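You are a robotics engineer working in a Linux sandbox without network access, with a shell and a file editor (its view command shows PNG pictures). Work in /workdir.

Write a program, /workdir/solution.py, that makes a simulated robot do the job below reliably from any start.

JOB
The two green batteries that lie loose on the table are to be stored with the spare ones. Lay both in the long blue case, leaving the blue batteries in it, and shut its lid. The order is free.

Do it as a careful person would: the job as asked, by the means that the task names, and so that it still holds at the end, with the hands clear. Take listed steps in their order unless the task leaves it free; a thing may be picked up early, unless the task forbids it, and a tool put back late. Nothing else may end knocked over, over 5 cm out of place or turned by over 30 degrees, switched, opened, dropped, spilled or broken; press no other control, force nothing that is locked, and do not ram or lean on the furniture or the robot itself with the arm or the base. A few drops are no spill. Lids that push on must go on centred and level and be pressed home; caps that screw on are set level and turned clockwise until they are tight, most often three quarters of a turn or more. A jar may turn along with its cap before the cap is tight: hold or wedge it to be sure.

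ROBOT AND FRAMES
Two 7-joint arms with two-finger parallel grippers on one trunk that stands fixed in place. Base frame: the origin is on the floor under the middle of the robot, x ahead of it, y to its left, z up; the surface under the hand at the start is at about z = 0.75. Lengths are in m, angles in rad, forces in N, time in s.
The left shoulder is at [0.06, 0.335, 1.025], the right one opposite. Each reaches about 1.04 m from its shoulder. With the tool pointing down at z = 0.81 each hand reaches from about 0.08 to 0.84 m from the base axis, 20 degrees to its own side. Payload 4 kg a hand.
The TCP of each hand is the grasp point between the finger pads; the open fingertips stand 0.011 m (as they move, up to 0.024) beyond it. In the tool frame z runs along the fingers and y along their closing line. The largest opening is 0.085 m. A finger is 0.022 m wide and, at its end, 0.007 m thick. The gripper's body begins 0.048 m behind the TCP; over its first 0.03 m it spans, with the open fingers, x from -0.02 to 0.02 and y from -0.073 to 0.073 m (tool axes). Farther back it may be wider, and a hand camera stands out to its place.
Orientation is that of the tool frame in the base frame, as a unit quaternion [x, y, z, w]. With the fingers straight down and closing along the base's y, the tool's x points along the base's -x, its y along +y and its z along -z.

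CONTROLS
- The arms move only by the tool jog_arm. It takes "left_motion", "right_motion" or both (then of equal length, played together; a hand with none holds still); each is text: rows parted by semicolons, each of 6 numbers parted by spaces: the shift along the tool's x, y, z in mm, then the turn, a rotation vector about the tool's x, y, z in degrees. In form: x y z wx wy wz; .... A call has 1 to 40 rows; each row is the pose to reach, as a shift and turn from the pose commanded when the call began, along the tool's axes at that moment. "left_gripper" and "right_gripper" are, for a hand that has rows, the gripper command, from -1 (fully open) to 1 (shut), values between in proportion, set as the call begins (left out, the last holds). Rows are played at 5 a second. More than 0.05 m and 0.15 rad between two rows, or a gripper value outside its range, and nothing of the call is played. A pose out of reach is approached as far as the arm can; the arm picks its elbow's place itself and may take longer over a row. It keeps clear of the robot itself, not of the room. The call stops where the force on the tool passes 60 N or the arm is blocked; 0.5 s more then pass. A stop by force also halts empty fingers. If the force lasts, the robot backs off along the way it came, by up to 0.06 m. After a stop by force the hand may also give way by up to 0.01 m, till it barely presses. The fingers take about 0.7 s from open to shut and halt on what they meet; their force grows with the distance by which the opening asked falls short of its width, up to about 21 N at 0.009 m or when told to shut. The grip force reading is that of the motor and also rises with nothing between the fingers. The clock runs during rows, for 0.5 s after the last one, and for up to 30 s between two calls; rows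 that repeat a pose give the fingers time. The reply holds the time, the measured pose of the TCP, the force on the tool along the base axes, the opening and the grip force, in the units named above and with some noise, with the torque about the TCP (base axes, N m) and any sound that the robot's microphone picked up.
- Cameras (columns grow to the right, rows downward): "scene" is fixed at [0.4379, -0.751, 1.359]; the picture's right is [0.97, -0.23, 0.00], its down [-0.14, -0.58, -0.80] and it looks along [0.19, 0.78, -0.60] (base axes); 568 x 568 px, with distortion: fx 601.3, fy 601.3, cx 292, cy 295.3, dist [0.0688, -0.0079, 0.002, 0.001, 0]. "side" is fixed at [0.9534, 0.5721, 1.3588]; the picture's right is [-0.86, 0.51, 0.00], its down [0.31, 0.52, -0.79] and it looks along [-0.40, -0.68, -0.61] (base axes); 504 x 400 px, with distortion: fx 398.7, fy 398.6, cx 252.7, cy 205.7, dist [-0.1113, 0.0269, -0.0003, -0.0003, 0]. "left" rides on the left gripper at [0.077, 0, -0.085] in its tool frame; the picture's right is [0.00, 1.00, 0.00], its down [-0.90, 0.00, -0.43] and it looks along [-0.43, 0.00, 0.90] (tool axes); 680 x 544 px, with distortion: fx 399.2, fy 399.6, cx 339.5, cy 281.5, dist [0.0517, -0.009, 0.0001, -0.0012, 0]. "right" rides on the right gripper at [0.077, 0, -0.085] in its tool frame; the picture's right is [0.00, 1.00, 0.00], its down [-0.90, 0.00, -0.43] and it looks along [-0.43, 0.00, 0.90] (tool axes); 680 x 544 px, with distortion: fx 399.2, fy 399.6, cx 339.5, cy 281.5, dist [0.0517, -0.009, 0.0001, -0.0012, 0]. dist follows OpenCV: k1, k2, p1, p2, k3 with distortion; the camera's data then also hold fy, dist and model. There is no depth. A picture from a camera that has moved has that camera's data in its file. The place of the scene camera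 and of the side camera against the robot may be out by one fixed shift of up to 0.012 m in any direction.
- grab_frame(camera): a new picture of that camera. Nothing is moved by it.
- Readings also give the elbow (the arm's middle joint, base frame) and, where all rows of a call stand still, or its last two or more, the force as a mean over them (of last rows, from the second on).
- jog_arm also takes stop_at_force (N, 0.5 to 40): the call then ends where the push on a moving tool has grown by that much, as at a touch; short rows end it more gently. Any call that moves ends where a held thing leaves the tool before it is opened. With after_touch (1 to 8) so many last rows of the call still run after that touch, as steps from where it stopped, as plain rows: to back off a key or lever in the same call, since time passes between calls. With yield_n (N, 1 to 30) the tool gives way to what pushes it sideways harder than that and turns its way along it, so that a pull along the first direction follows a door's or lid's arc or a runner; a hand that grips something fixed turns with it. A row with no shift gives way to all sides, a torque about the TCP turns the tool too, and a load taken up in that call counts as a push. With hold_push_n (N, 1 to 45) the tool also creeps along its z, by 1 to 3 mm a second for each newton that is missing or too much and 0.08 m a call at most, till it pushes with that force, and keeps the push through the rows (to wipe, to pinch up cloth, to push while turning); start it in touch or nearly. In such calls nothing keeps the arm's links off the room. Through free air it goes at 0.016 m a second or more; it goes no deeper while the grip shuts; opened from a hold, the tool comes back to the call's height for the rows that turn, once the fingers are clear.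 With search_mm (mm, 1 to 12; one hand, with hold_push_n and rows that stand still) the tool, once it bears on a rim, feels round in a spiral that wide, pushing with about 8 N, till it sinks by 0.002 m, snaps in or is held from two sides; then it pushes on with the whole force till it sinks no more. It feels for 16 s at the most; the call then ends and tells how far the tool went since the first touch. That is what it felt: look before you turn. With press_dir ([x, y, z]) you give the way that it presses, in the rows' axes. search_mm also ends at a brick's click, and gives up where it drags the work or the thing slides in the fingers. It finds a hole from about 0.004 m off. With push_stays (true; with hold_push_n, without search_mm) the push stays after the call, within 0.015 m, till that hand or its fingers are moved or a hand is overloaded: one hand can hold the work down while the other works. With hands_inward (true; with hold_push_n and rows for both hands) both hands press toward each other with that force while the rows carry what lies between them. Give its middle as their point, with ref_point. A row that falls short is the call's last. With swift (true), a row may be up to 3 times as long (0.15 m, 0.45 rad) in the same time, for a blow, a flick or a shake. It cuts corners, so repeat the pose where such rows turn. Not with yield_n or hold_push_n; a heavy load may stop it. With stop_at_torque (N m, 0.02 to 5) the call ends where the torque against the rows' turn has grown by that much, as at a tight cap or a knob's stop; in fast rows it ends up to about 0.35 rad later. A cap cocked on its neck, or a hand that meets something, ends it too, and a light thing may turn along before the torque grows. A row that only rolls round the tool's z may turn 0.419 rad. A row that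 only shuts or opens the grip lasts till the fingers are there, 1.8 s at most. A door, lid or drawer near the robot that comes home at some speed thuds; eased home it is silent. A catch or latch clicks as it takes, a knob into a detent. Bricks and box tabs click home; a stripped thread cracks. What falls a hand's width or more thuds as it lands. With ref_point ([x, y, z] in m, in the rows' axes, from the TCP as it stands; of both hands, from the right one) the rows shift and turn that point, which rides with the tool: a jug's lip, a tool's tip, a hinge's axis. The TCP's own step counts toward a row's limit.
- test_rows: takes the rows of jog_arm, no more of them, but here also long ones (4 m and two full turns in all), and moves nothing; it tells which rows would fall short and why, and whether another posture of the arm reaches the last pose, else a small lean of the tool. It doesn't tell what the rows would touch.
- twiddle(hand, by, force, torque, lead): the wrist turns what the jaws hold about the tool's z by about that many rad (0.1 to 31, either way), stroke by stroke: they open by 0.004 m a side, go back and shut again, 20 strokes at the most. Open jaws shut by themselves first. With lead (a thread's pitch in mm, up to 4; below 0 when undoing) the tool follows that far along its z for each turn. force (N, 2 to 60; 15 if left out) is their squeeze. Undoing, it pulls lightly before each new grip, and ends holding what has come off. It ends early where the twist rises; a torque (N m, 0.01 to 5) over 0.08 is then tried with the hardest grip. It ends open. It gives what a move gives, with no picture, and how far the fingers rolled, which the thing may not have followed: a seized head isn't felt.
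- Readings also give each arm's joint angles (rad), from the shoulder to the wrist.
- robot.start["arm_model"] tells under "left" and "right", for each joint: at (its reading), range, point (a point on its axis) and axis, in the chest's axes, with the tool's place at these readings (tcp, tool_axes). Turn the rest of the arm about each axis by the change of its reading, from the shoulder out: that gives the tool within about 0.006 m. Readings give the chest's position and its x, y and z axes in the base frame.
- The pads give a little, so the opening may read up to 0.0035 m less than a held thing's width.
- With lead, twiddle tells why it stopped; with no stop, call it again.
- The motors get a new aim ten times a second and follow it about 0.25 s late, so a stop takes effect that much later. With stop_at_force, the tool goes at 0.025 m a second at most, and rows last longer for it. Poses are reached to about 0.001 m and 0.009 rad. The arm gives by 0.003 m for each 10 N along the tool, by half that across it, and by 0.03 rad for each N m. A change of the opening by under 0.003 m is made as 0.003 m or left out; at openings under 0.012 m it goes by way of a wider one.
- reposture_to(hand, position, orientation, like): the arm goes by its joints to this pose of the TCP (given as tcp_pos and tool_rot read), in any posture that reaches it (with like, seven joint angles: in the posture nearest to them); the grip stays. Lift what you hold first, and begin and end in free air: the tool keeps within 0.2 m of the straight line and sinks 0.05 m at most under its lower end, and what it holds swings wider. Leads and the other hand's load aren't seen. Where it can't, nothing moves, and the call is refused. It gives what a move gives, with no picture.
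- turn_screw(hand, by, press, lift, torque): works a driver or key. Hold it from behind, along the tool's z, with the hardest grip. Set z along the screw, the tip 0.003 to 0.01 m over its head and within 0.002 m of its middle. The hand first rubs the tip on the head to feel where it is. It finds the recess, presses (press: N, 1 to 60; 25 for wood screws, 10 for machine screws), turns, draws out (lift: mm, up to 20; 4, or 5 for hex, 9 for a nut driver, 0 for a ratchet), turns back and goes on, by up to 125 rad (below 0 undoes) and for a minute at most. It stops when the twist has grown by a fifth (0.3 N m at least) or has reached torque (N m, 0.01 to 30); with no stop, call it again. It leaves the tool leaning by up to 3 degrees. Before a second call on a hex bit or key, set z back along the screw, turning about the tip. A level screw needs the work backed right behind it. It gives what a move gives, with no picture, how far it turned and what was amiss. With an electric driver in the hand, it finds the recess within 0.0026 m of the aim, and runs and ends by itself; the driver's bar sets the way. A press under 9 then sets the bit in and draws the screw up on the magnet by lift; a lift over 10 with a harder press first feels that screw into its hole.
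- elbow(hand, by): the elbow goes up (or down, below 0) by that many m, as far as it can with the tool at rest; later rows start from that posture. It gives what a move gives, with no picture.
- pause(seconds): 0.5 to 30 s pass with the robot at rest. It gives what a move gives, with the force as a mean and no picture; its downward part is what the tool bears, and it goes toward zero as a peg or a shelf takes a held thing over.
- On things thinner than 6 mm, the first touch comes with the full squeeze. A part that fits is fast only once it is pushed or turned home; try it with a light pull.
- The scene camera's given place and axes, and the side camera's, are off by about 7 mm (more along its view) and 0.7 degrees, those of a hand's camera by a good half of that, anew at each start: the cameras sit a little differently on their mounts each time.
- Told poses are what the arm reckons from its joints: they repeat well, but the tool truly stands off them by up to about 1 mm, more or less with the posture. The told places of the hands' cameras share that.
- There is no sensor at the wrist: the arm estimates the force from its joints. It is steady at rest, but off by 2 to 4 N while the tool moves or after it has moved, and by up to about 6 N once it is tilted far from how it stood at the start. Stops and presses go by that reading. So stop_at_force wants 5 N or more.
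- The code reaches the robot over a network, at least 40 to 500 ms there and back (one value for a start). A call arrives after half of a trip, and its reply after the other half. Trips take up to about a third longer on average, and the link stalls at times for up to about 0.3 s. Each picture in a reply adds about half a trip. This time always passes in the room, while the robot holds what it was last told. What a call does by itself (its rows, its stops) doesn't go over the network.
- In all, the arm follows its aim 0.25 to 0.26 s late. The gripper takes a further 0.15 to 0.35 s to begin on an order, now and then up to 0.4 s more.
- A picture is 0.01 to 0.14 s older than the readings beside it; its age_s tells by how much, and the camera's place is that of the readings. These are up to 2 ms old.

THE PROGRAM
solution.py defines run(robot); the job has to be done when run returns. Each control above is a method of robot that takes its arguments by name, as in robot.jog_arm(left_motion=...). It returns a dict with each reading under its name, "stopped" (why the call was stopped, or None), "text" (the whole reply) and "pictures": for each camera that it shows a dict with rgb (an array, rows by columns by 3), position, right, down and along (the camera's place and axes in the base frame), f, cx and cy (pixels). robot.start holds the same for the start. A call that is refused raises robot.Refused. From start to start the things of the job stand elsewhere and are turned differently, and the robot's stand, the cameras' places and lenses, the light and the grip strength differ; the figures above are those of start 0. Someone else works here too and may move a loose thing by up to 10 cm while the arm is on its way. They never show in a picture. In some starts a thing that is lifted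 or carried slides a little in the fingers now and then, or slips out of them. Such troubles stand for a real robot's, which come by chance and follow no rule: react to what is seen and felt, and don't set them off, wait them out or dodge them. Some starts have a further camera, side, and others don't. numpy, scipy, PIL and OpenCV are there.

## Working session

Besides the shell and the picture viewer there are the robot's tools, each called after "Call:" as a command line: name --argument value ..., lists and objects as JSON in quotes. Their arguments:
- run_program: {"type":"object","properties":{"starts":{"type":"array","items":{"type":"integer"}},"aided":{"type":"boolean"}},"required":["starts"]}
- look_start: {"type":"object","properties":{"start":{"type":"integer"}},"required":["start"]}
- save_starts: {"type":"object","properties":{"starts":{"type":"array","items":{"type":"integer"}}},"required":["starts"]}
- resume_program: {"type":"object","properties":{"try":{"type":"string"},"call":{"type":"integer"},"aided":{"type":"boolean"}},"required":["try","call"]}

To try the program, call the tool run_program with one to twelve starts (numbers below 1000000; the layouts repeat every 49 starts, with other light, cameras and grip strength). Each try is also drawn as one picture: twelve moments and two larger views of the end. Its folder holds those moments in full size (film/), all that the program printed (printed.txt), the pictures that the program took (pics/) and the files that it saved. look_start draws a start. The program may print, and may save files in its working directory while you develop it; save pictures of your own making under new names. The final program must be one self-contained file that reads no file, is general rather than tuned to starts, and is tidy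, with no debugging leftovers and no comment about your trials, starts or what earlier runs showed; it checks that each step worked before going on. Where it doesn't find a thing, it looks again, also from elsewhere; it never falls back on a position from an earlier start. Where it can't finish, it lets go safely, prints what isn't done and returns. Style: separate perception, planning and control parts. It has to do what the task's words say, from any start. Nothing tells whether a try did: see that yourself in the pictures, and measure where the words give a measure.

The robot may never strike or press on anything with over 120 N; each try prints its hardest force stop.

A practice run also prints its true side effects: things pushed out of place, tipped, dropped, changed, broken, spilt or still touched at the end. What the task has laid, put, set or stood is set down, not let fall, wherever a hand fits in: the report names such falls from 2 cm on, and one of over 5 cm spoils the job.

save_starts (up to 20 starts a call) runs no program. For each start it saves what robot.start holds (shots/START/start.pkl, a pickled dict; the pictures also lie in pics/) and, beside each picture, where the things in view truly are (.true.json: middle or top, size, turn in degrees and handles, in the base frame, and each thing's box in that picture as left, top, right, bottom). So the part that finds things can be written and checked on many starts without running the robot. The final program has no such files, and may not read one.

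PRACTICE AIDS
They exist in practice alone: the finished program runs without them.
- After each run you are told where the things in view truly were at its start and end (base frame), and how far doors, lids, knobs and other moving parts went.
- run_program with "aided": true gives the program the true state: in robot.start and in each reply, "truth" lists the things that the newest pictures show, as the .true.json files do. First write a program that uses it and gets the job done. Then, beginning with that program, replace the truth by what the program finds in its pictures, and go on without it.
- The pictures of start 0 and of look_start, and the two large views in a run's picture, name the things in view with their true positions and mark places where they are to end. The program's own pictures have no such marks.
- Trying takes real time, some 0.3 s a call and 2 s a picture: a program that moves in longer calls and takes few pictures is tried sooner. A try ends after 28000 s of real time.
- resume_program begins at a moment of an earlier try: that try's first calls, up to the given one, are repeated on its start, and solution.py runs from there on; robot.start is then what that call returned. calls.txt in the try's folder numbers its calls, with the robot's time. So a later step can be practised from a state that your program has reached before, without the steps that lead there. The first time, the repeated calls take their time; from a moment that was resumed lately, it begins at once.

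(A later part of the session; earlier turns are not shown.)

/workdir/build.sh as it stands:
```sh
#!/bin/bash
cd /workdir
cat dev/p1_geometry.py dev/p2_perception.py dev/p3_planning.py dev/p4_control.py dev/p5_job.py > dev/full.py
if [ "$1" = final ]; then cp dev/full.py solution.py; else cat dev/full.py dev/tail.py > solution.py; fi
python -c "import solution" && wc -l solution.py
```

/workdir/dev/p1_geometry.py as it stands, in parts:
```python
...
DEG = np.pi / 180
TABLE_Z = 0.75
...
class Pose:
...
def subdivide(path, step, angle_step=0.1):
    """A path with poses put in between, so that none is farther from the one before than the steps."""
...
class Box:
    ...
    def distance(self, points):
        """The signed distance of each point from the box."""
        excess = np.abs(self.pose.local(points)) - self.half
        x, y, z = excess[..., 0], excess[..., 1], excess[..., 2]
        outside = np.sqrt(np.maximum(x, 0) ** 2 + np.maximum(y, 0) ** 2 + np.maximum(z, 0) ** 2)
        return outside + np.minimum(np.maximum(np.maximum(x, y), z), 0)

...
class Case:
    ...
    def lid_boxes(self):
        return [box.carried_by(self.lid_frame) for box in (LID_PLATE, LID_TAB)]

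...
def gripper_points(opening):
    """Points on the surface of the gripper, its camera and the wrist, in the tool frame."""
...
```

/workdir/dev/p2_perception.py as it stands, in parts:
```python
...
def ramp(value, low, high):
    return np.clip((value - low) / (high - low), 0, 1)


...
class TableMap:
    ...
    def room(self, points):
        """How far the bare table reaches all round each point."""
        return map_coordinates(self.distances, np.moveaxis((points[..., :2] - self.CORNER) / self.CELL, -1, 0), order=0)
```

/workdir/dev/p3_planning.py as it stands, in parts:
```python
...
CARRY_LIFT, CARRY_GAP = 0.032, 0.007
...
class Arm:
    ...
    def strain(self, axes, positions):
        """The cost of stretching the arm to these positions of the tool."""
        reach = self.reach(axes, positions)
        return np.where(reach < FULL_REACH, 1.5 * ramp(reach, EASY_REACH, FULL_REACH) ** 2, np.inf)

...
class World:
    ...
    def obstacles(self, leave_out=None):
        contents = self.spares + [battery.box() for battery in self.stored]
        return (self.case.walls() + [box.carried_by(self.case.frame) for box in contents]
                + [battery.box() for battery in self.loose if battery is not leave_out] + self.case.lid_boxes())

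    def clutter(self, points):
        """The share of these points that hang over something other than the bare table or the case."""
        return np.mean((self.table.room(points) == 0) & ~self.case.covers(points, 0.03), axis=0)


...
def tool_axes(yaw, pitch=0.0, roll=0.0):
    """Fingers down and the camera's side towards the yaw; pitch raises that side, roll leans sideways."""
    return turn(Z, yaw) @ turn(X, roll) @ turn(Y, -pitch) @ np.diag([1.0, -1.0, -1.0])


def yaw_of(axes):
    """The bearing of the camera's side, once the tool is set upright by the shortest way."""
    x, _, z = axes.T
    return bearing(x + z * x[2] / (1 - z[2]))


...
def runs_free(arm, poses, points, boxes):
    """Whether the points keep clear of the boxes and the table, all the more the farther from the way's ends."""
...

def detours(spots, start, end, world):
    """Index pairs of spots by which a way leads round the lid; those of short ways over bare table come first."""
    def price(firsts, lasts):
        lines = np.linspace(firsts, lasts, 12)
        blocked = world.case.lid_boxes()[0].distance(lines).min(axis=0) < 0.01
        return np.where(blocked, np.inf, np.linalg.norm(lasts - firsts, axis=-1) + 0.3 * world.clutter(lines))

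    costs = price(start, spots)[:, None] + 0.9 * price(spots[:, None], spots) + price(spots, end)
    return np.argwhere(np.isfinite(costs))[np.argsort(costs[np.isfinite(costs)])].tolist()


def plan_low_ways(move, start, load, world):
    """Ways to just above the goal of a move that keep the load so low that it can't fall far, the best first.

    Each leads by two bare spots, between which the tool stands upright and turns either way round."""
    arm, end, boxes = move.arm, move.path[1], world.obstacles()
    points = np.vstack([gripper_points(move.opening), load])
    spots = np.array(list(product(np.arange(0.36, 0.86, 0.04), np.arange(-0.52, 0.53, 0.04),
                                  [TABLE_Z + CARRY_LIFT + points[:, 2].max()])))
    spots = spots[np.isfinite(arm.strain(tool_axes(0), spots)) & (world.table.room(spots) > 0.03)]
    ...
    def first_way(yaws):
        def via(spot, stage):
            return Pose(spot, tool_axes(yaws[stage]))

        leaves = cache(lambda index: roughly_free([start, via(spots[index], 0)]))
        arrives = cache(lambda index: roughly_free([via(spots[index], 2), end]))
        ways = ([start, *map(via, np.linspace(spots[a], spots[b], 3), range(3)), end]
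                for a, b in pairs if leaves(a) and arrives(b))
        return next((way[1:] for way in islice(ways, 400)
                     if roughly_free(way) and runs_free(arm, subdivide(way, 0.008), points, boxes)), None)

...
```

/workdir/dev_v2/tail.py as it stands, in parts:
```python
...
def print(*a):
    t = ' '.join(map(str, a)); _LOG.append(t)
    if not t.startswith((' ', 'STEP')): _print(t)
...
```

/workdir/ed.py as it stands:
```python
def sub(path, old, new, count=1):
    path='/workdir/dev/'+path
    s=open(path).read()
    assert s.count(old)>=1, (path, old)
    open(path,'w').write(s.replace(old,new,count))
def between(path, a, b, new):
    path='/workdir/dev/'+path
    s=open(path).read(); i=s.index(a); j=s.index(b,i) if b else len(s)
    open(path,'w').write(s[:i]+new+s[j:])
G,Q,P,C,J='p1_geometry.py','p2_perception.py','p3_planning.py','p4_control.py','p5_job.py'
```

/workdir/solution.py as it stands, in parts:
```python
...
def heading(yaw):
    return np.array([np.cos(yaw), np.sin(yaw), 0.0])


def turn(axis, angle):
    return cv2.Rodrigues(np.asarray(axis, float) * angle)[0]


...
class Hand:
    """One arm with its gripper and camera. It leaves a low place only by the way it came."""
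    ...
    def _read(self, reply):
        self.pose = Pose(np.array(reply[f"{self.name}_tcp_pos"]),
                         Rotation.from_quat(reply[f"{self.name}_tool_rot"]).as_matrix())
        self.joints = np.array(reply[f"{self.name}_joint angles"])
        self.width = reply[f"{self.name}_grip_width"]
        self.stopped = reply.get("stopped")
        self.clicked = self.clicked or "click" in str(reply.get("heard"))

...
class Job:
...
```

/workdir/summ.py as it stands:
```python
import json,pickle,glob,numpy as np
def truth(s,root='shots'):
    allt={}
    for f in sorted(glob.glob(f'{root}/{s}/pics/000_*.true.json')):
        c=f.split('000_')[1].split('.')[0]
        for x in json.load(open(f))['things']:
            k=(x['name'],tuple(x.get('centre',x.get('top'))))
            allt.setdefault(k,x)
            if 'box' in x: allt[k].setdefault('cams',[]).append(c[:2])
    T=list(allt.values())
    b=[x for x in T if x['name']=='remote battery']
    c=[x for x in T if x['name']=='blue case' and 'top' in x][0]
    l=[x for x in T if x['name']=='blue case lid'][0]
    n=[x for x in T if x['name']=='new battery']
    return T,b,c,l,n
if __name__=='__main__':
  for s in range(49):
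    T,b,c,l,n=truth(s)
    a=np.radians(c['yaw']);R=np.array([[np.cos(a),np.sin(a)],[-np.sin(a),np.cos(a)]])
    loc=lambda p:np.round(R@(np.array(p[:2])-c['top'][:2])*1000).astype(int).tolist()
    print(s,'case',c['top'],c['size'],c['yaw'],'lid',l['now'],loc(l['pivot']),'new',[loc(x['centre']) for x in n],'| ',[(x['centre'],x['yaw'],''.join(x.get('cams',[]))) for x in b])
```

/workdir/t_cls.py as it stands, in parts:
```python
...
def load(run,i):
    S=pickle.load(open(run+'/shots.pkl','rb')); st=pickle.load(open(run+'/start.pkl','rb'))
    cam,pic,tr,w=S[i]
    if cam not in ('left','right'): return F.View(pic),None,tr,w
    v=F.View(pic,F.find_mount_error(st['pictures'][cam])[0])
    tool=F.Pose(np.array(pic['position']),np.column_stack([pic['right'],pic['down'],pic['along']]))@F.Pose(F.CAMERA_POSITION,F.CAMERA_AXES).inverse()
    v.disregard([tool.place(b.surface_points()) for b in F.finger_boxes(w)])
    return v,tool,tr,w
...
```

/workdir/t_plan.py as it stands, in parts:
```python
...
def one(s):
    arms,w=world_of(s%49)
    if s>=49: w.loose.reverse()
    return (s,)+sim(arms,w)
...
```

```bash
cd /workdir && cut -c1-230 runs/015_start1070/log.txt | sed -n 1,125p
```

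```text
 find_case: 0.6404 0.0780 y198.6 lid 80.0 (0.4s)
 find_batteries: ['[ 0.7399 -0.3088  0.757 ] y-123 m1.00', '[0.8004 0.0084 0.757 ] y-104 m1.00'] (0.1s)
 find_batteries: ['[ 0.7365 -0.3139  0.757 ] y-120 m1.00'] (0.1s)
 find_batteries: [] (0.1s)
 find_batteries: ['[0.7859 0.0116 0.757 ] y-102 m1.00', '[ 0.726  -0.3083  0.757 ] y-120 m1.00'] (0.1s)
STEP stored 0 loose ['[ 0.7365 -0.3139  0.757 ] y-120', '[0.8004 0.0084 0.757 ] y-104'] inspected False carrier None
  #1 t8.0 repo r [0.3199, -0.4601, 1.0547] F[2.2, -0.2, -0.3] w0.0851 q[-0.6, -0.0, -0.1, 1.9, 0.0, 1.3, 0.5]  
  #2 t8.9 jog_ r [0.32, -0.4599, 1.0547] F[2.2, -0.2, -0.4] w0.0851 q[-0.6, -0.0, -0.1, 1.9, 0.0, 1.3, 0.5]  
  #3 t21.5 repo l [0.6443, 0.0844, 0.9499] F[0.1, -0.3, 0.4] w0.0851 q[0.5, 0.9, 0.0, 0.9, 0.2, 1.4, -1.5]  
  #4 t22.6 jog_ l [0.6436, 0.0844, 0.9008] F[0.8, -0.4, 1.8] w0.0851 q[0.5, 0.9, 0.0, 1.0, 0.2, 1.3, -1.6]  
  #5 shot 0 left remote[0.737, -0.312, 0.757]y-122.0 remote[0.797, 0.006, 0.757]y-103.0 blue c[0.653, 0.044, 0.809]y79.9 blue c[0.641, 0.078, 0.76]y-161.0
 note_case 0.6414 0.0790 y198.9 lid 79.7 m0.99
 find_batteries: ['[0.7963 0.0079 0.757 ] y-104 m1.00'] (0.1s)
STEP stored 0 loose ['[0.7963 0.0079 0.757 ] y-104', '[ 0.7365 -0.3139  0.757 ] y-120'] inspected True carrier None
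  #6 shot 1 scene remote[0.737, -0.312, 0.757]y-122.0 remote[0.797, 0.006, 0.757]y-103.0 blue c[0.653, 0.044, 0.809]y79.9 blue c[0.641, 0.078, 0.76]y-161.0
 watch 0.013 usual 0.007
 plan_transfer: pitch 28 ends True over 0.0 limit 3.7 left cost 0.5 goal [0.7924 0.0089 0.775 ] tilt 28 reach 0.657 (1.1s)
 home_in left cost 0.5 goal [0.7924 0.0089 0.775 ] tilt 28 reach 0.657 
  #7 t25.8 jog_ l [0.6437, 0.0846, 0.9507] F[1.2, -0.1, 1.1] w0.0851 q[0.5, 0.9, 0.0, 0.9, 0.2, 1.4, -1.5]  
  #8 t30.2 repo l [0.7481, 0.0197, 0.9504] F[0.9, -0.2, -0.4] w0.0851 q[0.5, 0.8, -0.0, 1.0, 0.2, 0.8, -0.3]  
  #9 t31.8 jog_ l [0.7481, 0.0199, 0.9007] F[0.7, 0.4, 0.1] w0.0705 q[0.5, 0.9, -0.0, 1.1, 0.2, 0.7, -0.3]  
  #10 shot 2 left remote[0.737, -0.312, 0.757]y-122.0 remote[0.797, 0.006, 0.757]y-103.0 blue c[0.653, 0.044, 0.809]y79.9 blue c[0.641, 0.078, 0.76]y-161.0
 find_batteries: ['[0.7992 0.0065 0.757 ] y-103 m1.00'] (0.0s)
  #11 t33.1 jog_ l [0.7506, 0.017, 0.8996] F[-0.4, 0.6, -0.3] w0.0705 q[0.5, 0.9, 0.0, 1.1, 0.2, 0.7, -0.3]  
  #12 t35.0 jog_ l [0.7956, 0.0078, 0.8032] F[0.8, 0.7, 1.0] w0.0705 q[0.5, 1.1, 0.0, 0.9, 0.2, 0.7, -0.3]  
  #13 shot 3 left remote[0.737, -0.312, 0.757]y-122.0 remote[0.797, 0.006, 0.757]y-103.0 blue c[0.653, 0.044, 0.809]y79.9 blue c[0.641, 0.078, 0.76]y-161.0
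 find_batteries: ['[0.7977 0.0057 0.757 ] y-103 m1.00'] (0.1s)
  #14 t38.2 jog_ l [0.7937, 0.0068, 0.7754] F[0.9, 0.0, -0.3] w0.0705 q[0.5, 1.1, 0.0, 0.9, 0.2, 0.6, -0.4]  
  #15 t40.5 jog_ l [0.7938, 0.0068, 0.7756] F[1.3, -0.3, 1.4] w0.0503 q[0.5, 1.1, 0.0, 0.9, 0.2, 0.6, -0.4]  
STEP stored 0 loose ['[ 0.7365 -0.3139  0.757 ] y-120'] inspected True carrier left
  #16 t41.6 jog_ l [0.7936, 0.0065, 0.8019] F[0.1, -0.2, -1.5] w0.0503 q[0.5, 1.1, 0.0, 0.9, 0.2, 0.7, -0.3]  
  #17 shot 4 left remote[0.737, -0.312, 0.757]y-122.0 remote[0.797, 0.006, 0.784]y-103.0 blue c[0.653, 0.044, 0.809]y79.9 blue c[0.641, 0.078, 0.76]y-161.0
 find_held: [-4.6  0.  17.8] [0. 1. 0.] world [0.7977 0.0056 0.784 ] y-103 (0.0s)
  #18 shot 5 scene remote[0.737, -0.312, 0.757]y-122.0 remote[0.797, 0.006, 0.785]y-103.0 blue c[0.653, 0.044, 0.809]y79.9 blue c[0.641, 0.078, 0.76]y-161.0
 watch 0.016 usual 0.007
 home_in left cost 0.7 goal [0.6065 0.0824 0.7798] tilt 10 reach 0.568 HIGHCARRY
  #19 t50.3 jog_ l [0.7489, 0.0165, 0.8991] F[1.0, -0.9, -0.6] w0.0503 q[0.5, 0.9, 0.0, 1.1, 0.2, 0.7, -0.3]  
  #20 t51.4 jog_ l [0.7492, 0.017, 0.9504] F[1.2, -0.4, -0.4] w0.0503 q[0.5, 0.8, 0.0, 1.0, 0.2, 0.8, -0.3]  
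  #21 t56.0 repo l [0.6008, 0.0978, 0.9502] F[0.3, 0.2, -1.5] w0.0503 q[0.3, 0.7, -0.1, 1.2, -0.1, 1.1, 0.9]  
  #22 t57.1 jog_ l [0.6013, 0.0972, 0.9007] F[-0.8, 0.4, -0.2] w0.0503 q[0.3, 0.7, -0.1, 1.3, -0.1, 1.0, 0.9]  
  #23 shot 6 left remote[0.737, -0.312, 0.757]y-122.0 remote[0.6, 0.1, 0.882]y-161.0 blue c[0.653, 0.044, 0.809]y79.9 blue c[0.641, 0.078, 0.76]y-161.0
 find_held: [-4.4  0.  16.8] [0. 1. 0.] world [0.6009 0.0984 0.8834] y-161 (0.0s)
 note_case 0.6427 0.0778 y198.9 lid 79.7 m0.99
  #24 t58.3 jog_ l [0.6021, 0.0964, 0.9003] F[-0.1, 0.7, -1.2] w0.0503 q[0.3, 0.7, -0.1, 1.3, -0.1, 1.0, 0.9]  
  #25 t60.0 jog_ l [0.6078, 0.0809, 0.8076] F[-1.1, -0.4, 1.1] w0.0503 q[0.3, 0.9, -0.1, 1.4, -0.1, 0.8, 0.9]  
  #26 shot 7 left remote[0.737, -0.312, 0.757]y-122.0 remote[0.607, 0.083, 0.789]y-161.0 blue c[0.653, 0.044, 0.809]y79.9 blue c[0.641, 0.078, 0.76]y-161.0
 find_held: [-3.9  0.  15.8] [0. 1. 0.] world [0.6075 0.0818 0.7913] y-161 (0.0s)
 note_case 0.6417 0.0778 y198.9 lid 79.7 m0.99
  #27 t63.3 jog_ l [0.607, 0.0814, 0.7799] F[-0.8, 0.8, 1.3] w0.0503 q[0.3, 0.9, -0.1, 1.4, -0.1, 0.7, 0.9]  
  #28 t64.9 jog_ l [0.607, 0.0815, 0.7799] F[-0.7, 0.8, 1.6] w0.058 q[0.3, 0.9, -0.1, 1.4, -0.1, 0.7, 0.9]  
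  #29 t66.0 jog_ l [0.6067, 0.0819, 0.808] F[-0.2, 1.0, -0.4] w0.058 q[0.3, 0.8, -0.1, 1.4, -0.1, 0.8, 0.9]  
  #30 t68.1 jog_ l [0.6014, 0.0971, 0.8997] F[-0.3, 0.2, 0.0] w0.058 q[0.3, 0.7, -0.1, 1.3, -0.1, 1.0, 0.9]  
STEP stored 0 loose ['[ 0.7365 -0.3139  0.757 ] y-120'] inspected False carrier None
  #31 t69.2 jog_ l [0.6011, 0.0964, 0.9503] F[-0.2, 0.7, 0.3] w0.058 q[0.3, 0.7, -0.1, 1.2, -0.1, 1.1, 0.9]  
  #32 t77.2 repo l [0.6455, 0.084, 0.9499] F[0.5, 0.4, 1.2] w0.058 q[0.5, 0.9, 0.0, 0.8, 0.2, 1.4, -1.5]  
  #33 t78.3 jog_ l [0.6456, 0.0844, 0.9001] F[0.7, 0.2, 0.5] w0.0851 q[0.5, 0.9, 0.0, 1.0, 0.2, 1.3, -1.6]  
  #34 shot 8 left remote[0.737, -0.312, 0.757]y-122.0 remote[0.606, 0.084, 0.761]y-161.0 blue c[0.653, 0.044, 0.809]y79.9 blue c[0.641, 0.078, 0.76]y-161.0
 note_case 0.6414 0.0788 y198.9 lid 79.7 m0.99
 find_batteries: ['[0.6056 0.0851 0.761 ] y-161 m1.00'] (0.1s)
STEP stored 1 loose ['[ 0.7365 -0.3139  0.757 ] y-120'] inspected True carrier None
  #35 shot 9 scene remote[0.737, -0.312, 0.757]y-122.0 remote[0.606, 0.084, 0.761]y-161.0 blue c[0.653, 0.044, 0.809]y79.9 blue c[0.641, 0.078, 0.76]y-161.0
 watch 0.013 usual 0.007
 plan_transfer: pitch 28 ends True over 0.0 limit 5.1 right cost 0.4 goal [ 0.733  -0.3119  0.775 ] tilt 28 reach 0.555 (4.6s)
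 home_in right cost 0.4 goal [ 0.733  -0.3119  0.775 ] tilt 28 reach 0.555 
  #36 t85.0 jog_ l [0.6446, 0.0844, 0.9498] F[0.4, -0.4, 0.2] w0.0851 q[0.5, 0.9, 0.0, 0.9, 0.2, 1.4, -1.5]  
  #37 t91.6 repo l [0.3196, 0.4595, 1.0548] F[0.9, 0.7, -0.5] w0.0851 q[-0.4, -0.0, 0.1, 1.9, 0.0, 1.3, 0.5]  
  #38 t92.5 jog_ l [0.3199, 0.4595, 1.0546] F[0.9, 0.7, -0.6] w0.0851 q[-0.4, -0.0, 0.1, 1.9, 0.0, 1.3, 0.5]  
  #39 t97.7 repo r [0.6935, -0.2895, 0.9501] F[0.1, -0.6, 1.6] w0.0851 q[0.2, 0.6, 0.0, 1.4, 0.5, 0.8, -1.0]  
  #40 t98.8 jog_ r [0.6938, -0.2891, 0.9007] F[0.3, -0.4, 0.2] w0.0705 q[0.2, 0.7, 0.0, 1.5, 0.5, 0.7, -1.1]  
  #41 shot 10 right remote[0.737, -0.312, 0.757]y-122.0 remote[0.606, 0.084, 0.761]y-161.0 blue c[0.653, 0.044, 0.809]y79.9 blue c[0.641, 0.078, 0.76]y-161.0
 find_batteries: ['[ 0.7353 -0.3134  0.757 ] y-121 m1.00'] (0.0s)
  #42 t100.1 jog_ r [0.6931, -0.2875, 0.8997] F[1.1, -0.8, 1.0] w0.0705 q[0.3, 0.7, 0.0, 1.5, 0.5, 0.7, -1.1]  
  #43 t102.0 jog_ r [0.7324, -0.3112, 0.8033] F[0.1, -2.0, 2.1] w0.0705 q[0.2, 0.9, 0.1, 1.4, 0.5, 0.5, -1.1]  
  #44 shot 11 right remote[0.737, -0.312, 0.757]y-122.0 remote[0.606, 0.084, 0.761]y-161.0 blue c[0.653, 0.044, 0.809]y79.9 blue c[0.641, 0.078, 0.76]y-161.0
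 find_batteries: ['[ 0.7359 -0.3121  0.757 ] y-122 m1.00'] (0.1s)
  #45 t105.3 jog_ r [0.7321, -0.3098, 0.7743] F[1.2, -0.2, 1.8] w0.0705 q[0.2, 0.9, 0.1, 1.4, 0.5, 0.5, -1.2]  
  #46 t107.3 jog_ r [0.7323, -0.3101, 0.7753] F[1.0, 0.4, 0.7] w0.0503 q[0.2, 0.9, 0.1, 1.4, 0.5, 0.5, -1.2]  
STEP stored 1 loose [] inspected True carrier right
  #47 t108.4 jog_ r [0.7325, -0.3104, 0.8027] F[0.4, -0.8, -0.1] w0.0503 q[0.2, 0.9, 0.1, 1.4, 0.5, 0.5, -1.2]  
  #48 shot 12 right remote[0.737, -0.312, 0.785]y-122.0 remote[0.606, 0.084, 0.761]y-161.0 blue c[0.653, 0.044, 0.809]y79.9 blue c[0.641, 0.078, 0.76]y-161.0
 find_held: [-4.4  0.  17.8] [0. 1. 0.] world [ 0.7363 -0.3128  0.7849] y-122 (0.0s)
  #49 shot 13 scene remote[0.737, -0.312, 0.785]y-122.0 remote[0.606, 0.084, 0.761]y-161.0 blue c[0.653, 0.044, 0.809]y79.9 blue c[0.641, 0.078, 0.76]y-161.0
 watch 0.011 usual 0.007
  #50 test_rows right hand would fall short: row 7, 8, 9, 10, 11, 12, 13 (row 7: joint 7 at its end (1 is at the shoulder); short by 0.035 m and 0.401 rad; another posture of the arm reaches the last pose)
  #51 test_rows right hand would fall short: row 6, 7, 8, 9, 10, 11, 12 (row 6: joint 7 at its end (1 is at the shoulder); short by 0.043 m and 0.227 rad; another posture of the arm reaches the last pose)
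 home_in right cost 2.2 goal [0.6156 0.0719 0.7782] tilt 20 reach 0.699 HIGHCARRY
  #52 t114.3 jog_ r [0.6939, -0.2851, 0.9002] F[0.0, -1.1, 0.8] w0.0503 q[0.3, 0.7, 0.1, 1.5, 0.5, 0.7, -1.1]  
  #53 t115.4 jog_ r [0.6936, -0.2859, 0.9499] F[1.2, -0.6, 0.3] w0.0503 q[0.2, 0.6, 0.0, 1.4, 0.5, 0.8, -1.1]  
  #54 reposture_to REFUSED it found no way there; nothing moved
  #55 t122.9 jog_ r [0.5895, 0.0883, 0.9503] F[1.3, 0.1, -1.1] w0.0503 q[0.8, 1.2, -0.4, 0.3, 0.7, 1.8, 1.3]  
  #56 t124.0 jog_ r [0.598, 0.0985, 0.9005] F[0.7, 0.0, 1.3] w0.0503 q[0.8, 1.2, -0.4, 0.3, 0.7, 1.7, 1.3]  
  #57 shot 14 right remote[0.605, 0.09, 0.884]y34.0 remote[0.606, 0.084, 0.761]y-161.0 blue c[0.653, 0.044, 0.809]y79.9 blue c[0.641, 0.078, 0.76]y-161.0
 find_held: [-6.1  0.  21.8] [0. 1. 0.] world [0.6053 0.0875 0.8821] y34 (0.0s)
 note_case 0.6414 0.0765 y198.9 lid 79.7 m0.99
  #58 t125.4 jog_ r [0.596, 0.0984, 0.9032] F[0.6, -0.6, -0.6] w0.0503 q[0.8, 1.2, -0.4, 0.3, 0.7, 1.7, 1.3]  
  #59 t127.1 jog_ r [0.6141, 0.0723, 0.8097] F[1.3, 0.0, 0.5] w0.0503 q[0.7, 1.2, -0.4, 0.6, 0.7, 1.5, 1.2]  
  #60 shot 15 right remote[0.62, 0.064, 0.793]y34.0 remote[0.606, 0.084, 0.761]y-161.0 blue c[0.653, 0.044, 0.809]y79.9 blue c[0.641, 0.078, 0.76]y-161.0
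 find_held: [-5.9  0.  21.8] [0. 1. 0.] world [0.6212 0.0615 0.7912] y34 (0.0s)
 note_case 0.6412 0.0773 y198.9 lid 79.7 m0.98
  #61 t130.4 jog_ r [0.6138, 0.0724, 0.7814] F[0.8, -0.8, 0.7] w0.0503 q[0.7, 1.3, -0.4, 0.6, 0.7, 1.4, 1.2]  
  #62 t132.0 jog_ r [0.6137, 0.0725, 0.7813] F[0.6, -0.8, 0.9] w0.058 q[0.7, 1.3, -0.4, 0.6, 0.7, 1.4, 1.2]  
  #63 t133.1 jog_ r [0.6136, 0.0727, 0.8096] F[1.6, -1.3, -0.2] w0.058 q[0.7, 1.2, -0.4, 0.6, 0.7, 1.5, 1.2]  
  #64 t135.2 jog_ r [0.596, 0.0992, 0.9035] F[0.5, -0.4, 0.0] w0.058 q[0.8, 1.2, -0.4, 0.3, 0.7, 1.7, 1.3]  
STEP stored 1 loose [] inspected False carrier None
  #65 t136.3 jog_ r [0.5878, 0.0895, 0.9497] F[0.4, 0.6, 1.1] w0.058 q[0.8, 1.1, -0.4, 0.3, 0.7, 1.8, 1.3]  
  #66 t141.1 repo r [0.3197, -0.4598, 1.0542] F[0.4, -0.4, 0.4] w0.058 q[-0.4, -0.0, 0.1, 1.9, 0.0, 1.3, 0.5]  
  #67 t142.6 jog_ r [0.32, -0.4598, 1.0545] F[0.5, -0.3, 0.4] w0.0851 q[-0.4, -0.0, 0.1, 1.9, 0.0, 1.3, 0.5]  
  #68 t149.3 repo l [0.6448, 0.0834, 0.9496] F[0.8, 0.5, 1.2] w0.0851 q[0.5, 0.9, 0.0, 0.8, 0.2, 1.4, -1.5]  
  #69 t150.4 jog_ l [0.645, 0.0835, 0.9] F[0.6, -0.5, 0.5] w0.0851 q[0.5, 0.9, 0.0, 0.9, 0.2, 1.3, -1.6]  
  #70 shot 16 left remote[0.62, 0.064, 0.761]y34.0 remote[0.606, 0.084, 0.761]y-161.0 blue c[0.653, 0.044, 0.809]y79.9 blue c[0.641, 0.078, 0.76]y-161.0
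 note_case 0.6417 0.0788 y198.9 lid 79.7 m0.99
 find_batteries: ['[0.6064 0.0854 0.761 ] y-161 m1.00', '[0.621  0.0665 0.761 ] y33 m1.00'] (0.1s)
STEP stored 2 loose [] inspected True carrier None
 plan_push: right cost 0.2 goal [0.667  0.0201 0.8632] tilt 12 reach 0.656 (0.1s)
 home_in right cost 0.2 goal [0.667  0.0201 0.8632] tilt 12 reach 0.656 
  #71 t152.2 jog_ l [0.6448, 0.0831, 0.9498] F[1.5, -1.5, -0.7] w0.0851 q[0.5, 0.9, 0.0, 0.8, 0.2, 1.4, -1.5]  
  #72 t158.9 repo l [0.3204, 0.4603, 1.0549] F[0.0, 0.5, 1.0] w0.0851 q[-0.4, -0.0, 0.1, 1.9, 0.0, 1.3, 0.5]  
  #73 t159.8 jog_ l [0.3205, 0.4603, 1.0548] F[0.1, 0.5, 1.0] w0.0851 q[-0.4, -0.0, 0.1, 1.9, 0.0, 1.3, 0.5]  
  #74 t163.5 repo r [0.666, 0.019, 0.9504] F[-0.3, -0.6, 1.1] w0.0851 q[0.4, 0.9, -0.1, 0.8, 0.0, 1.3, 0.3]  
  #75 t165.1 jog_ r [0.6663, 0.0188, 0.8998] F[-0.2, -0.6, 0.8] w0.0 q[0.4, 0.9, -0.1, 0.9, 0.0, 1.1, 0.3]  
  #76 shot 17 right remote[0.62, 0.064, 0.761]y34.0 remote[0.606, 0.084, 0.761]y-161.0 blue c[0.653, 0.044, 0.809]y79.9 blue c[0.641, 0.078, 0.76]y-161.0
 note_case 0.6397 0.0768 y199.3 lid 79.7 m0.99
  #77 t166.4 jog_ r [0.6644, 0.0171, 0.9005] F[0.6, -0.6, 1.4] w0.0 q[0.4, 0.9, -0.1, 0.9, 0.0, 1.1, 0.3]  
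  #78 t167.3 jog_ r [0.6656, 0.0185, 0.8918] F[-0.1, -1.0, 1.2] w0.0 q[0.4, 0.9, -0.1, 0.9, 0.0, 1.1, 0.3]  
  #79 shot 18 right remote[0.62, 0.064, 0.761]y34.0 remote[0.606, 0.084, 0.761]y-161.0 blue c[0.653, 0.044, 0.809]y79.9 blue c[0.641, 0.078, 0.76]y-161.0
```

```bash
cd /workdir && cat > /tmp/e1.py <<'EOF'
from ed import *
between(P, "def detours(", "def plan_low_ways(", '''def detours(spots, start, end, world):
    """Index pairs of spots whose line passes the lid; those of short, roomy ways from start to end come first."""
    def price(firsts, lasts):
        return np.linalg.norm(lasts - firsts, axis=-1) + 0.3 * world.clutter(np.linspace(firsts, lasts, 12))

    gaps = world.case.lid_boxes()[0].distance(np.linspace(spots[:, None], spots, 16)).min(axis=0)
    costs = (price(start, spots)[:, None] + 0.9 * price(spots[:, None], spots) + price(spots, end)
             + 0.5 * ramp(gaps, 0.07, 0.03))
    return np.argwhere(gaps > 0.03)[np.argsort(costs[gaps > 0.03])].tolist()


''')
sub(P, "islice(ways, 400)", "islice(ways, 60)")
EOF
python /tmp/e1.py && ./build.sh && timeout 560 python t_plan.py "[19,44,62,68,69,93,41,90]" all
```

```text
1674 solution.py
19 OK OPEN r c0.3 t24 | S10 [r c0.4 t10] [r c2.1 t20] [8 0] y90 d4 low1 0.25m 141d 0.1s | S20 [l c0.6 t20] [l c5.0 t31] [56 -4] y90 d7 HIGH0 7.0s | push r c0.3 t24
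44 OK E0 [r c0.0 t0] [r c0.9 t0] [ 40 -16] y0 d1 HIGH0 1.6s | E39 [l c0.7 t39] [l c1.5 t10] [40  8] y0 d0 low1 0.44m 157d 0.1s | push l c0.0 t0
62 OK E39 [l c0.8 t39] [l c1.0 t0] [ 44 -20] y180 d1 HIGH4 0.2s | E54 [l c2.1 t54] [l c2.3 t0] [44  0] y180 d1 low1 0.36m 62d 0.0s | push l c0.0 t0
68 OK OPEN r c0.3 t24 | E15 [l c0.1 t15] [l c5.3 t22] [ 48 -16] y180 d6 HIGH0 4.1s | S-10 [r c0.5 t10] [r c3.4 t30] [8 0] y90 d6 low2 0.25m 287d 0.1s | push r c0.3 t24
69 OK S47 [l c3.6 t47] [l c2.5 t47] [4 0] y45 d1 low1 0.50m 134d 0.1s | S39 [r c1.6 t39] [r c1.8 t40] [60  0] y60 d2 HIGH4 0.2s | push l c0.7 t34
93 OK E28 [l c0.4 t28] [l c0.7 t10] [ 40 -16] y180 d0 low1 0.43m 110d 0.1s | E15 [r c0.1 t15] [r c1.4 t30] [28 16] y180 d2 HIGH0 1.6s | push l c0.0 t0
41 OK E0 [r c0.1 t0] [r c1.0 t0] [ 44 -16] y0 d1 low1 0.57m 39d 0.2s | E28 [l c0.4 t28] [l c1.3 t30] [44  8] y180 d1 low1 0.63m 116d 0.2s | push r c0.1 t12
90 OK E28 [l c0.4 t28] [l c0.7 t10] [ 28 -16] y180 d0 low1 0.64m 96d 0.2s | E28 [r c0.4 t28] [r c2.3 t20] [20  8] y15 d2 low1 0.59m 204d 0.3s | push r c0.1 t12
{'carries': 16, 'low': 10, 'end': 11, 'relay': 0, 'opened': 2, 'cpu': 16.136327028274536, 'length': np.float64(4.639207397119343), 'turn': np.float64(23.499336618961536)}
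```

```bash
cd /workdir && cat > t_way.py <<'EOF'
import t_plan as T, sys, numpy as np
from t_plan import *
orig=T.plan_low_ways
def dbg(move,start,load,world):
    res=list(orig(move,start,load,world))
    if len(res)<4:
        arm,end,boxes=move.arm,move.path[1],world.obstacles()
        points=np.vstack([gripper_points(move.opening),load])
        xs,ys=np.arange(0.36,0.86,0.04),np.arange(-0.52,0.53,0.04)
        print('ways',len(res),'start',start.position.round(3),'end',end.position.round(3),'case',world.case,'yaw',yaw_of(start.axes)/DEG,yaw_of(end.axes)/DEG)
        for x in xs[::-1]:
            row=''
            for y in ys[::-1]:
                s=np.array([x,y,TABLE_Z+CARRY_LIFT+points[:,2].max()])
                if world.case.lid_boxes()[0].distance(s)<0.02: row+='#';continue
                if not np.isfinite(arm.strain(tool_axes(0),s)): row+=' ';continue
                if not world.table.room(s[None])[0]>0.03: row+='_';continue
                a=runs_free(arm,subdivide([start,Pose(s,tool_axes(yaw_of(start.axes)))],0.03,0.3),points[::6],boxes)
                b=runs_free(arm,subdivide([Pose(s,tool_axes(yaw_of(end.axes))),end],0.03,0.3),points[::6],boxes)
                row+='.LAB'[int(a)+2*int(b)]
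            print(f'{x:.2f}',row)
    return res
T.plan_low_ways=dbg
for s in eval(sys.argv[1]): print(s,T.one(s)[2])
EOF
timeout 560 python t_way.py "[44,68]"
```

```text
ways 0 start [ 0.583 -0.233  0.8  ] end [0.389 0.149 0.805] case Case(x=0.43, y=0.161, yaw=-2.478367537831948, lid=1.3962634015954636) yaw -55.000000000000014 128.0
0.84                            
0.80                            
0.76                  LLLL__L__ 
0.72               LLLLLLLLLL___
0.68             LLLLLLLLLLLL___
0.64            LLLLLLLLLLLLL___
0.60           LLLLLLLLLLLLLL___
0.56          LLLLLLLLLLLLLLL___
0.52         ##LLLLLLLLLLLLLLLLL
0.48        __#LLLLLLLLLLLLLLLLL
0.44       A___#LLLLLLLLLLLLLLLL
0.40       AA__##LLLLLL__L____L_
0.36      AAAA__#LLLLLL_________
44 ['E0 [r c0.0 t0] [r c0.9 t0] [ 40 -16] y0 d1 HIGH0 2.0s', 'E39 [l c0.7 t39] [l c1.5 t10] [40  8] y0 d0 low1 0.44m 157d 0.7s', 'push l c0.0 t0']
ways 0 start [0.548 0.415 0.802] end [ 0.802 -0.036  0.812] case Case(x=0.782, y=-0.084, yaw=1.361356816555577, lid=1.6057029118347832) yaw 132.0 169.76761929582108
0.84                            
0.80                            
0.76  LL_LLLLLL  ####           
0.72 LLLLLLLLLLLLL  ###         
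0.68 LLLLLLLLLLLLLLL            
0.64 _LLLLLLLLLLLLLLL           
0.60 _LLLLLLLLLLLLLLLL          
0.56 __LLLLLLLLLLLLLLLL         
0.52 __LLLLLLLLLLLLLLLLL        
0.48 __LLLLLLLLLLLLLLLLLL       
0.44 ___LLLLLLLLLLLLLLLLLL      
0.40 _____________________      
0.36 ______________________     
68 ['OPEN r c0.3 t24', 'E15 [l c0.1 t15] [l c5.3 t22] [ 48 -16] y180 d6 HIGH0 4.6s', 'S-10 [r c0.5 t10] [r c3.4 t30] [8 0] y90 d6 low2 0.25m 287d 0.3s', 'push r c0.3 t24']
```

```bash
cd /workdir && cat > t_moved.py <<'EOF'
import glob,pickle,sys,numpy as np
for d in sorted(glob.glob(sys.argv[1])):
    try: S=pickle.load(open(d+'/shots.pkl','rb')); st=pickle.load(open(d+'/start.pkl','rb'))
    except Exception as e: continue
    first={}
    out=[]
    for i,t in enumerate([st.get('truth')]+[s[2] for s in S]):
        for x in t or []:
            if 'centre' not in x or 'lid' in x['name']: continue
            c=np.array(x['centre']); L=first.setdefault(x['name'],[])
            if x['name']=='remote battery' and c[2]>0.7585: continue
            if not any(np.linalg.norm(c-p)<0.008 for p in L):
                if len(L)>={'remote battery':2,'new battery':3}.get(x['name'],1): out.append((i-1,x['name'],x['centre']))
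                L.append(c)
    if out: print(d,out)
EOF
python t_moved.py 'runs/0*' | cut -c1-300
```

```text
runs/006_start0 [(1, 'doubtful battery', [0.93, -0.679, 0.761]), (3, 'doubtful battery', [0.93, -0.709, 0.761]), (7, 'remote battery', [0.318, -0.461, 0.007])]
runs/006_start2 [(7, 'remote battery', [0.616, 0.082, 0.757]), (17, 'doubtful battery', [0.98, -0.679, 0.761]), (17, 'doubtful battery', [0.98, -0.709, 0.761])]
runs/008_start0 [(1, 'doubtful battery', [0.93, -0.679, 0.761]), (3, 'doubtful battery', [0.93, -0.709, 0.761])]
runs/008_start3 [(13, 'remote battery', [0.57, 0.15, 0.757])]
runs/008_start4 [(12, 'remote battery', [0.599, 0.001, 0.757])]
runs/009_start13 [(6, 'remote battery', [0.57, -0.121, 0.757])]
runs/009_start8 [(6, 'remote battery', [0.57, -0.06, 0.757])]
runs/010_start1049 [(6, 'remote battery', [0.63, -0.09, 0.757]), (12, 'doubtful battery', [0.98, -0.729, 0.761]), (12, 'doubtful battery', [0.98, -0.759, 0.761])]
runs/010_start1050 [(16, 'remote battery', [0.567, -0.002, 0.757])]
runs/010_start1052 [(6, 'remote battery', [0.541, 0.002, 0.757])]
runs/010_start1065 [(16, 'remote battery', [0.569, -0.003, 0.757])]
runs/010_start1071 [(7, 'doubtful battery', [0.88, -0.679, 0.761]), (13, 'remote battery', [0.568, -0.001, 0.757])]
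runs/010_start1072 [(14, 'remote battery', [0.631, -0.001, 0.757])]
runs/013_start25 [(16, 'remote battery', [0.57, 0.062, 0.757])]
runs/014_start32 [(10, 'doubtful battery', [0.88, -0.629, 0.761])]
runs/014_start34 [(2, 'doubtful battery', [0.98, -0.679, 0.761])]
runs/014_start37 [(18, 'remote battery', [0.572, 0.002, 0.757])]
runs/014_start39 [(20, 'remote battery', [0.627, 0.003, 0.757])]
runs/014_start40 [(3, 'doubtful battery', [0.98, -0.629, 0.761]), (16, 'remote battery', [0.628, -0.121, 0.757])]
runs/015_start1031 [(2, 'doubtful battery', [0.98, -0.679, 0.761]), (5, 'doubtful battery', [0.98, -0.709, 0.761]), (22, 'remote battery', [0.63, 0.092, 0.757])]
runs/015_start1066 [(14, 'remote battery', [0.6, 0.0, 0.757])]
runs/015_start46 [(14, 'remote battery', [0.572, 0.005, 0.757])]
runs/015_start47 [(16, 'remote battery', [0.662, 0.123, 0.757])]
```

```bash
cd /workdir && cat > dev/inject.py <<'EOF'


# ---- development: emulated troubles (not part of the final program)
_MODES = MODES_HERE
_RUN2 = run
def run(robot):
    rng = np.random.default_rng(int(abs(robot.start['left_tcp_pos'][0] * 1e4 + robot.start['right_tcp_pos'][1] * 1e7)))
    mode = _MODES[rng.integers(len(_MODES))]
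    nth = [int(rng.integers(2))]
    def due():
        nth[0] -= 1
        return nth[0] == -1
    def shift():
        return rng.uniform(0.025, 0.1) * heading(rng.uniform(0, 6.28)), rng.uniform(-0.4, 0.4)
    def move_case(job):
        d, a = shift(); w = job.world
        w.case = replace(w.case, x=w.case.x + d[0], y=w.case.y + d[1], yaw=w.case.yaw + a)
        if job.watch: c = job.watch.case; job.watch.case = replace(c, x=c.x + d[0], y=c.y + d[1], yaw=c.yaw + a)
        print('INJECT case belief', d.round(3), round(a, 2))
    print('mode', mode, nth)
    if mode == 'battery':
        f = Job.fetch
        def fetch(self, b):
            if due():
                d, a = shift(); b.centre = b.centre + d; b.axis = turn(Z, 3 * a) @ b.axis; print('INJECT battery belief', d.round(3))
            return f(self, b)
        Job.fetch = fetch
    if mode in ('case_inspect', 'case_lay', 'case_shut'):
        name = {'case_inspect': 'inspect_case', 'case_lay': 'lay_down', 'case_shut': 'shut_lid'}[mode]
        if mode == 'case_shut': nth[0] = 0
        f = getattr(Job, name)
        def g(self, *a):
            if due(): move_case(self)
            return f(self, *a)
        setattr(Job, name, g)
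    if mode == 'slip':
        f = Hand.thread
        def thread(self, path):
            if self.load and len(path) > 1 and due():
                k = int(rng.integers(0, len(path) + 1)); f(self, path[:k]); print('INJECT slip at leg', k, 'of', len(path))
                for g in (-0.6, 1.0):
                    self._read(self.robot.jog_arm(**{self.name + '_motion': '0 0 0 0 0 0', self.name + '_gripper': g}))
                return f(self, path[k:])
            return f(self, path)
        Hand.thread = thread
    _RUN2(robot)
EOF
cat > inj.sh <<'EOF'
#!/bin/bash
cd /workdir; ./build.sh; sed "s/MODES_HERE/$1/" dev/inject.py >> solution.py; python -c "import solution"
EOF
chmod +x inj.sh; ./inj.sh "['battery','case_inspect','case_lay','case_shut']"
```

```text
1674 solution.py
```

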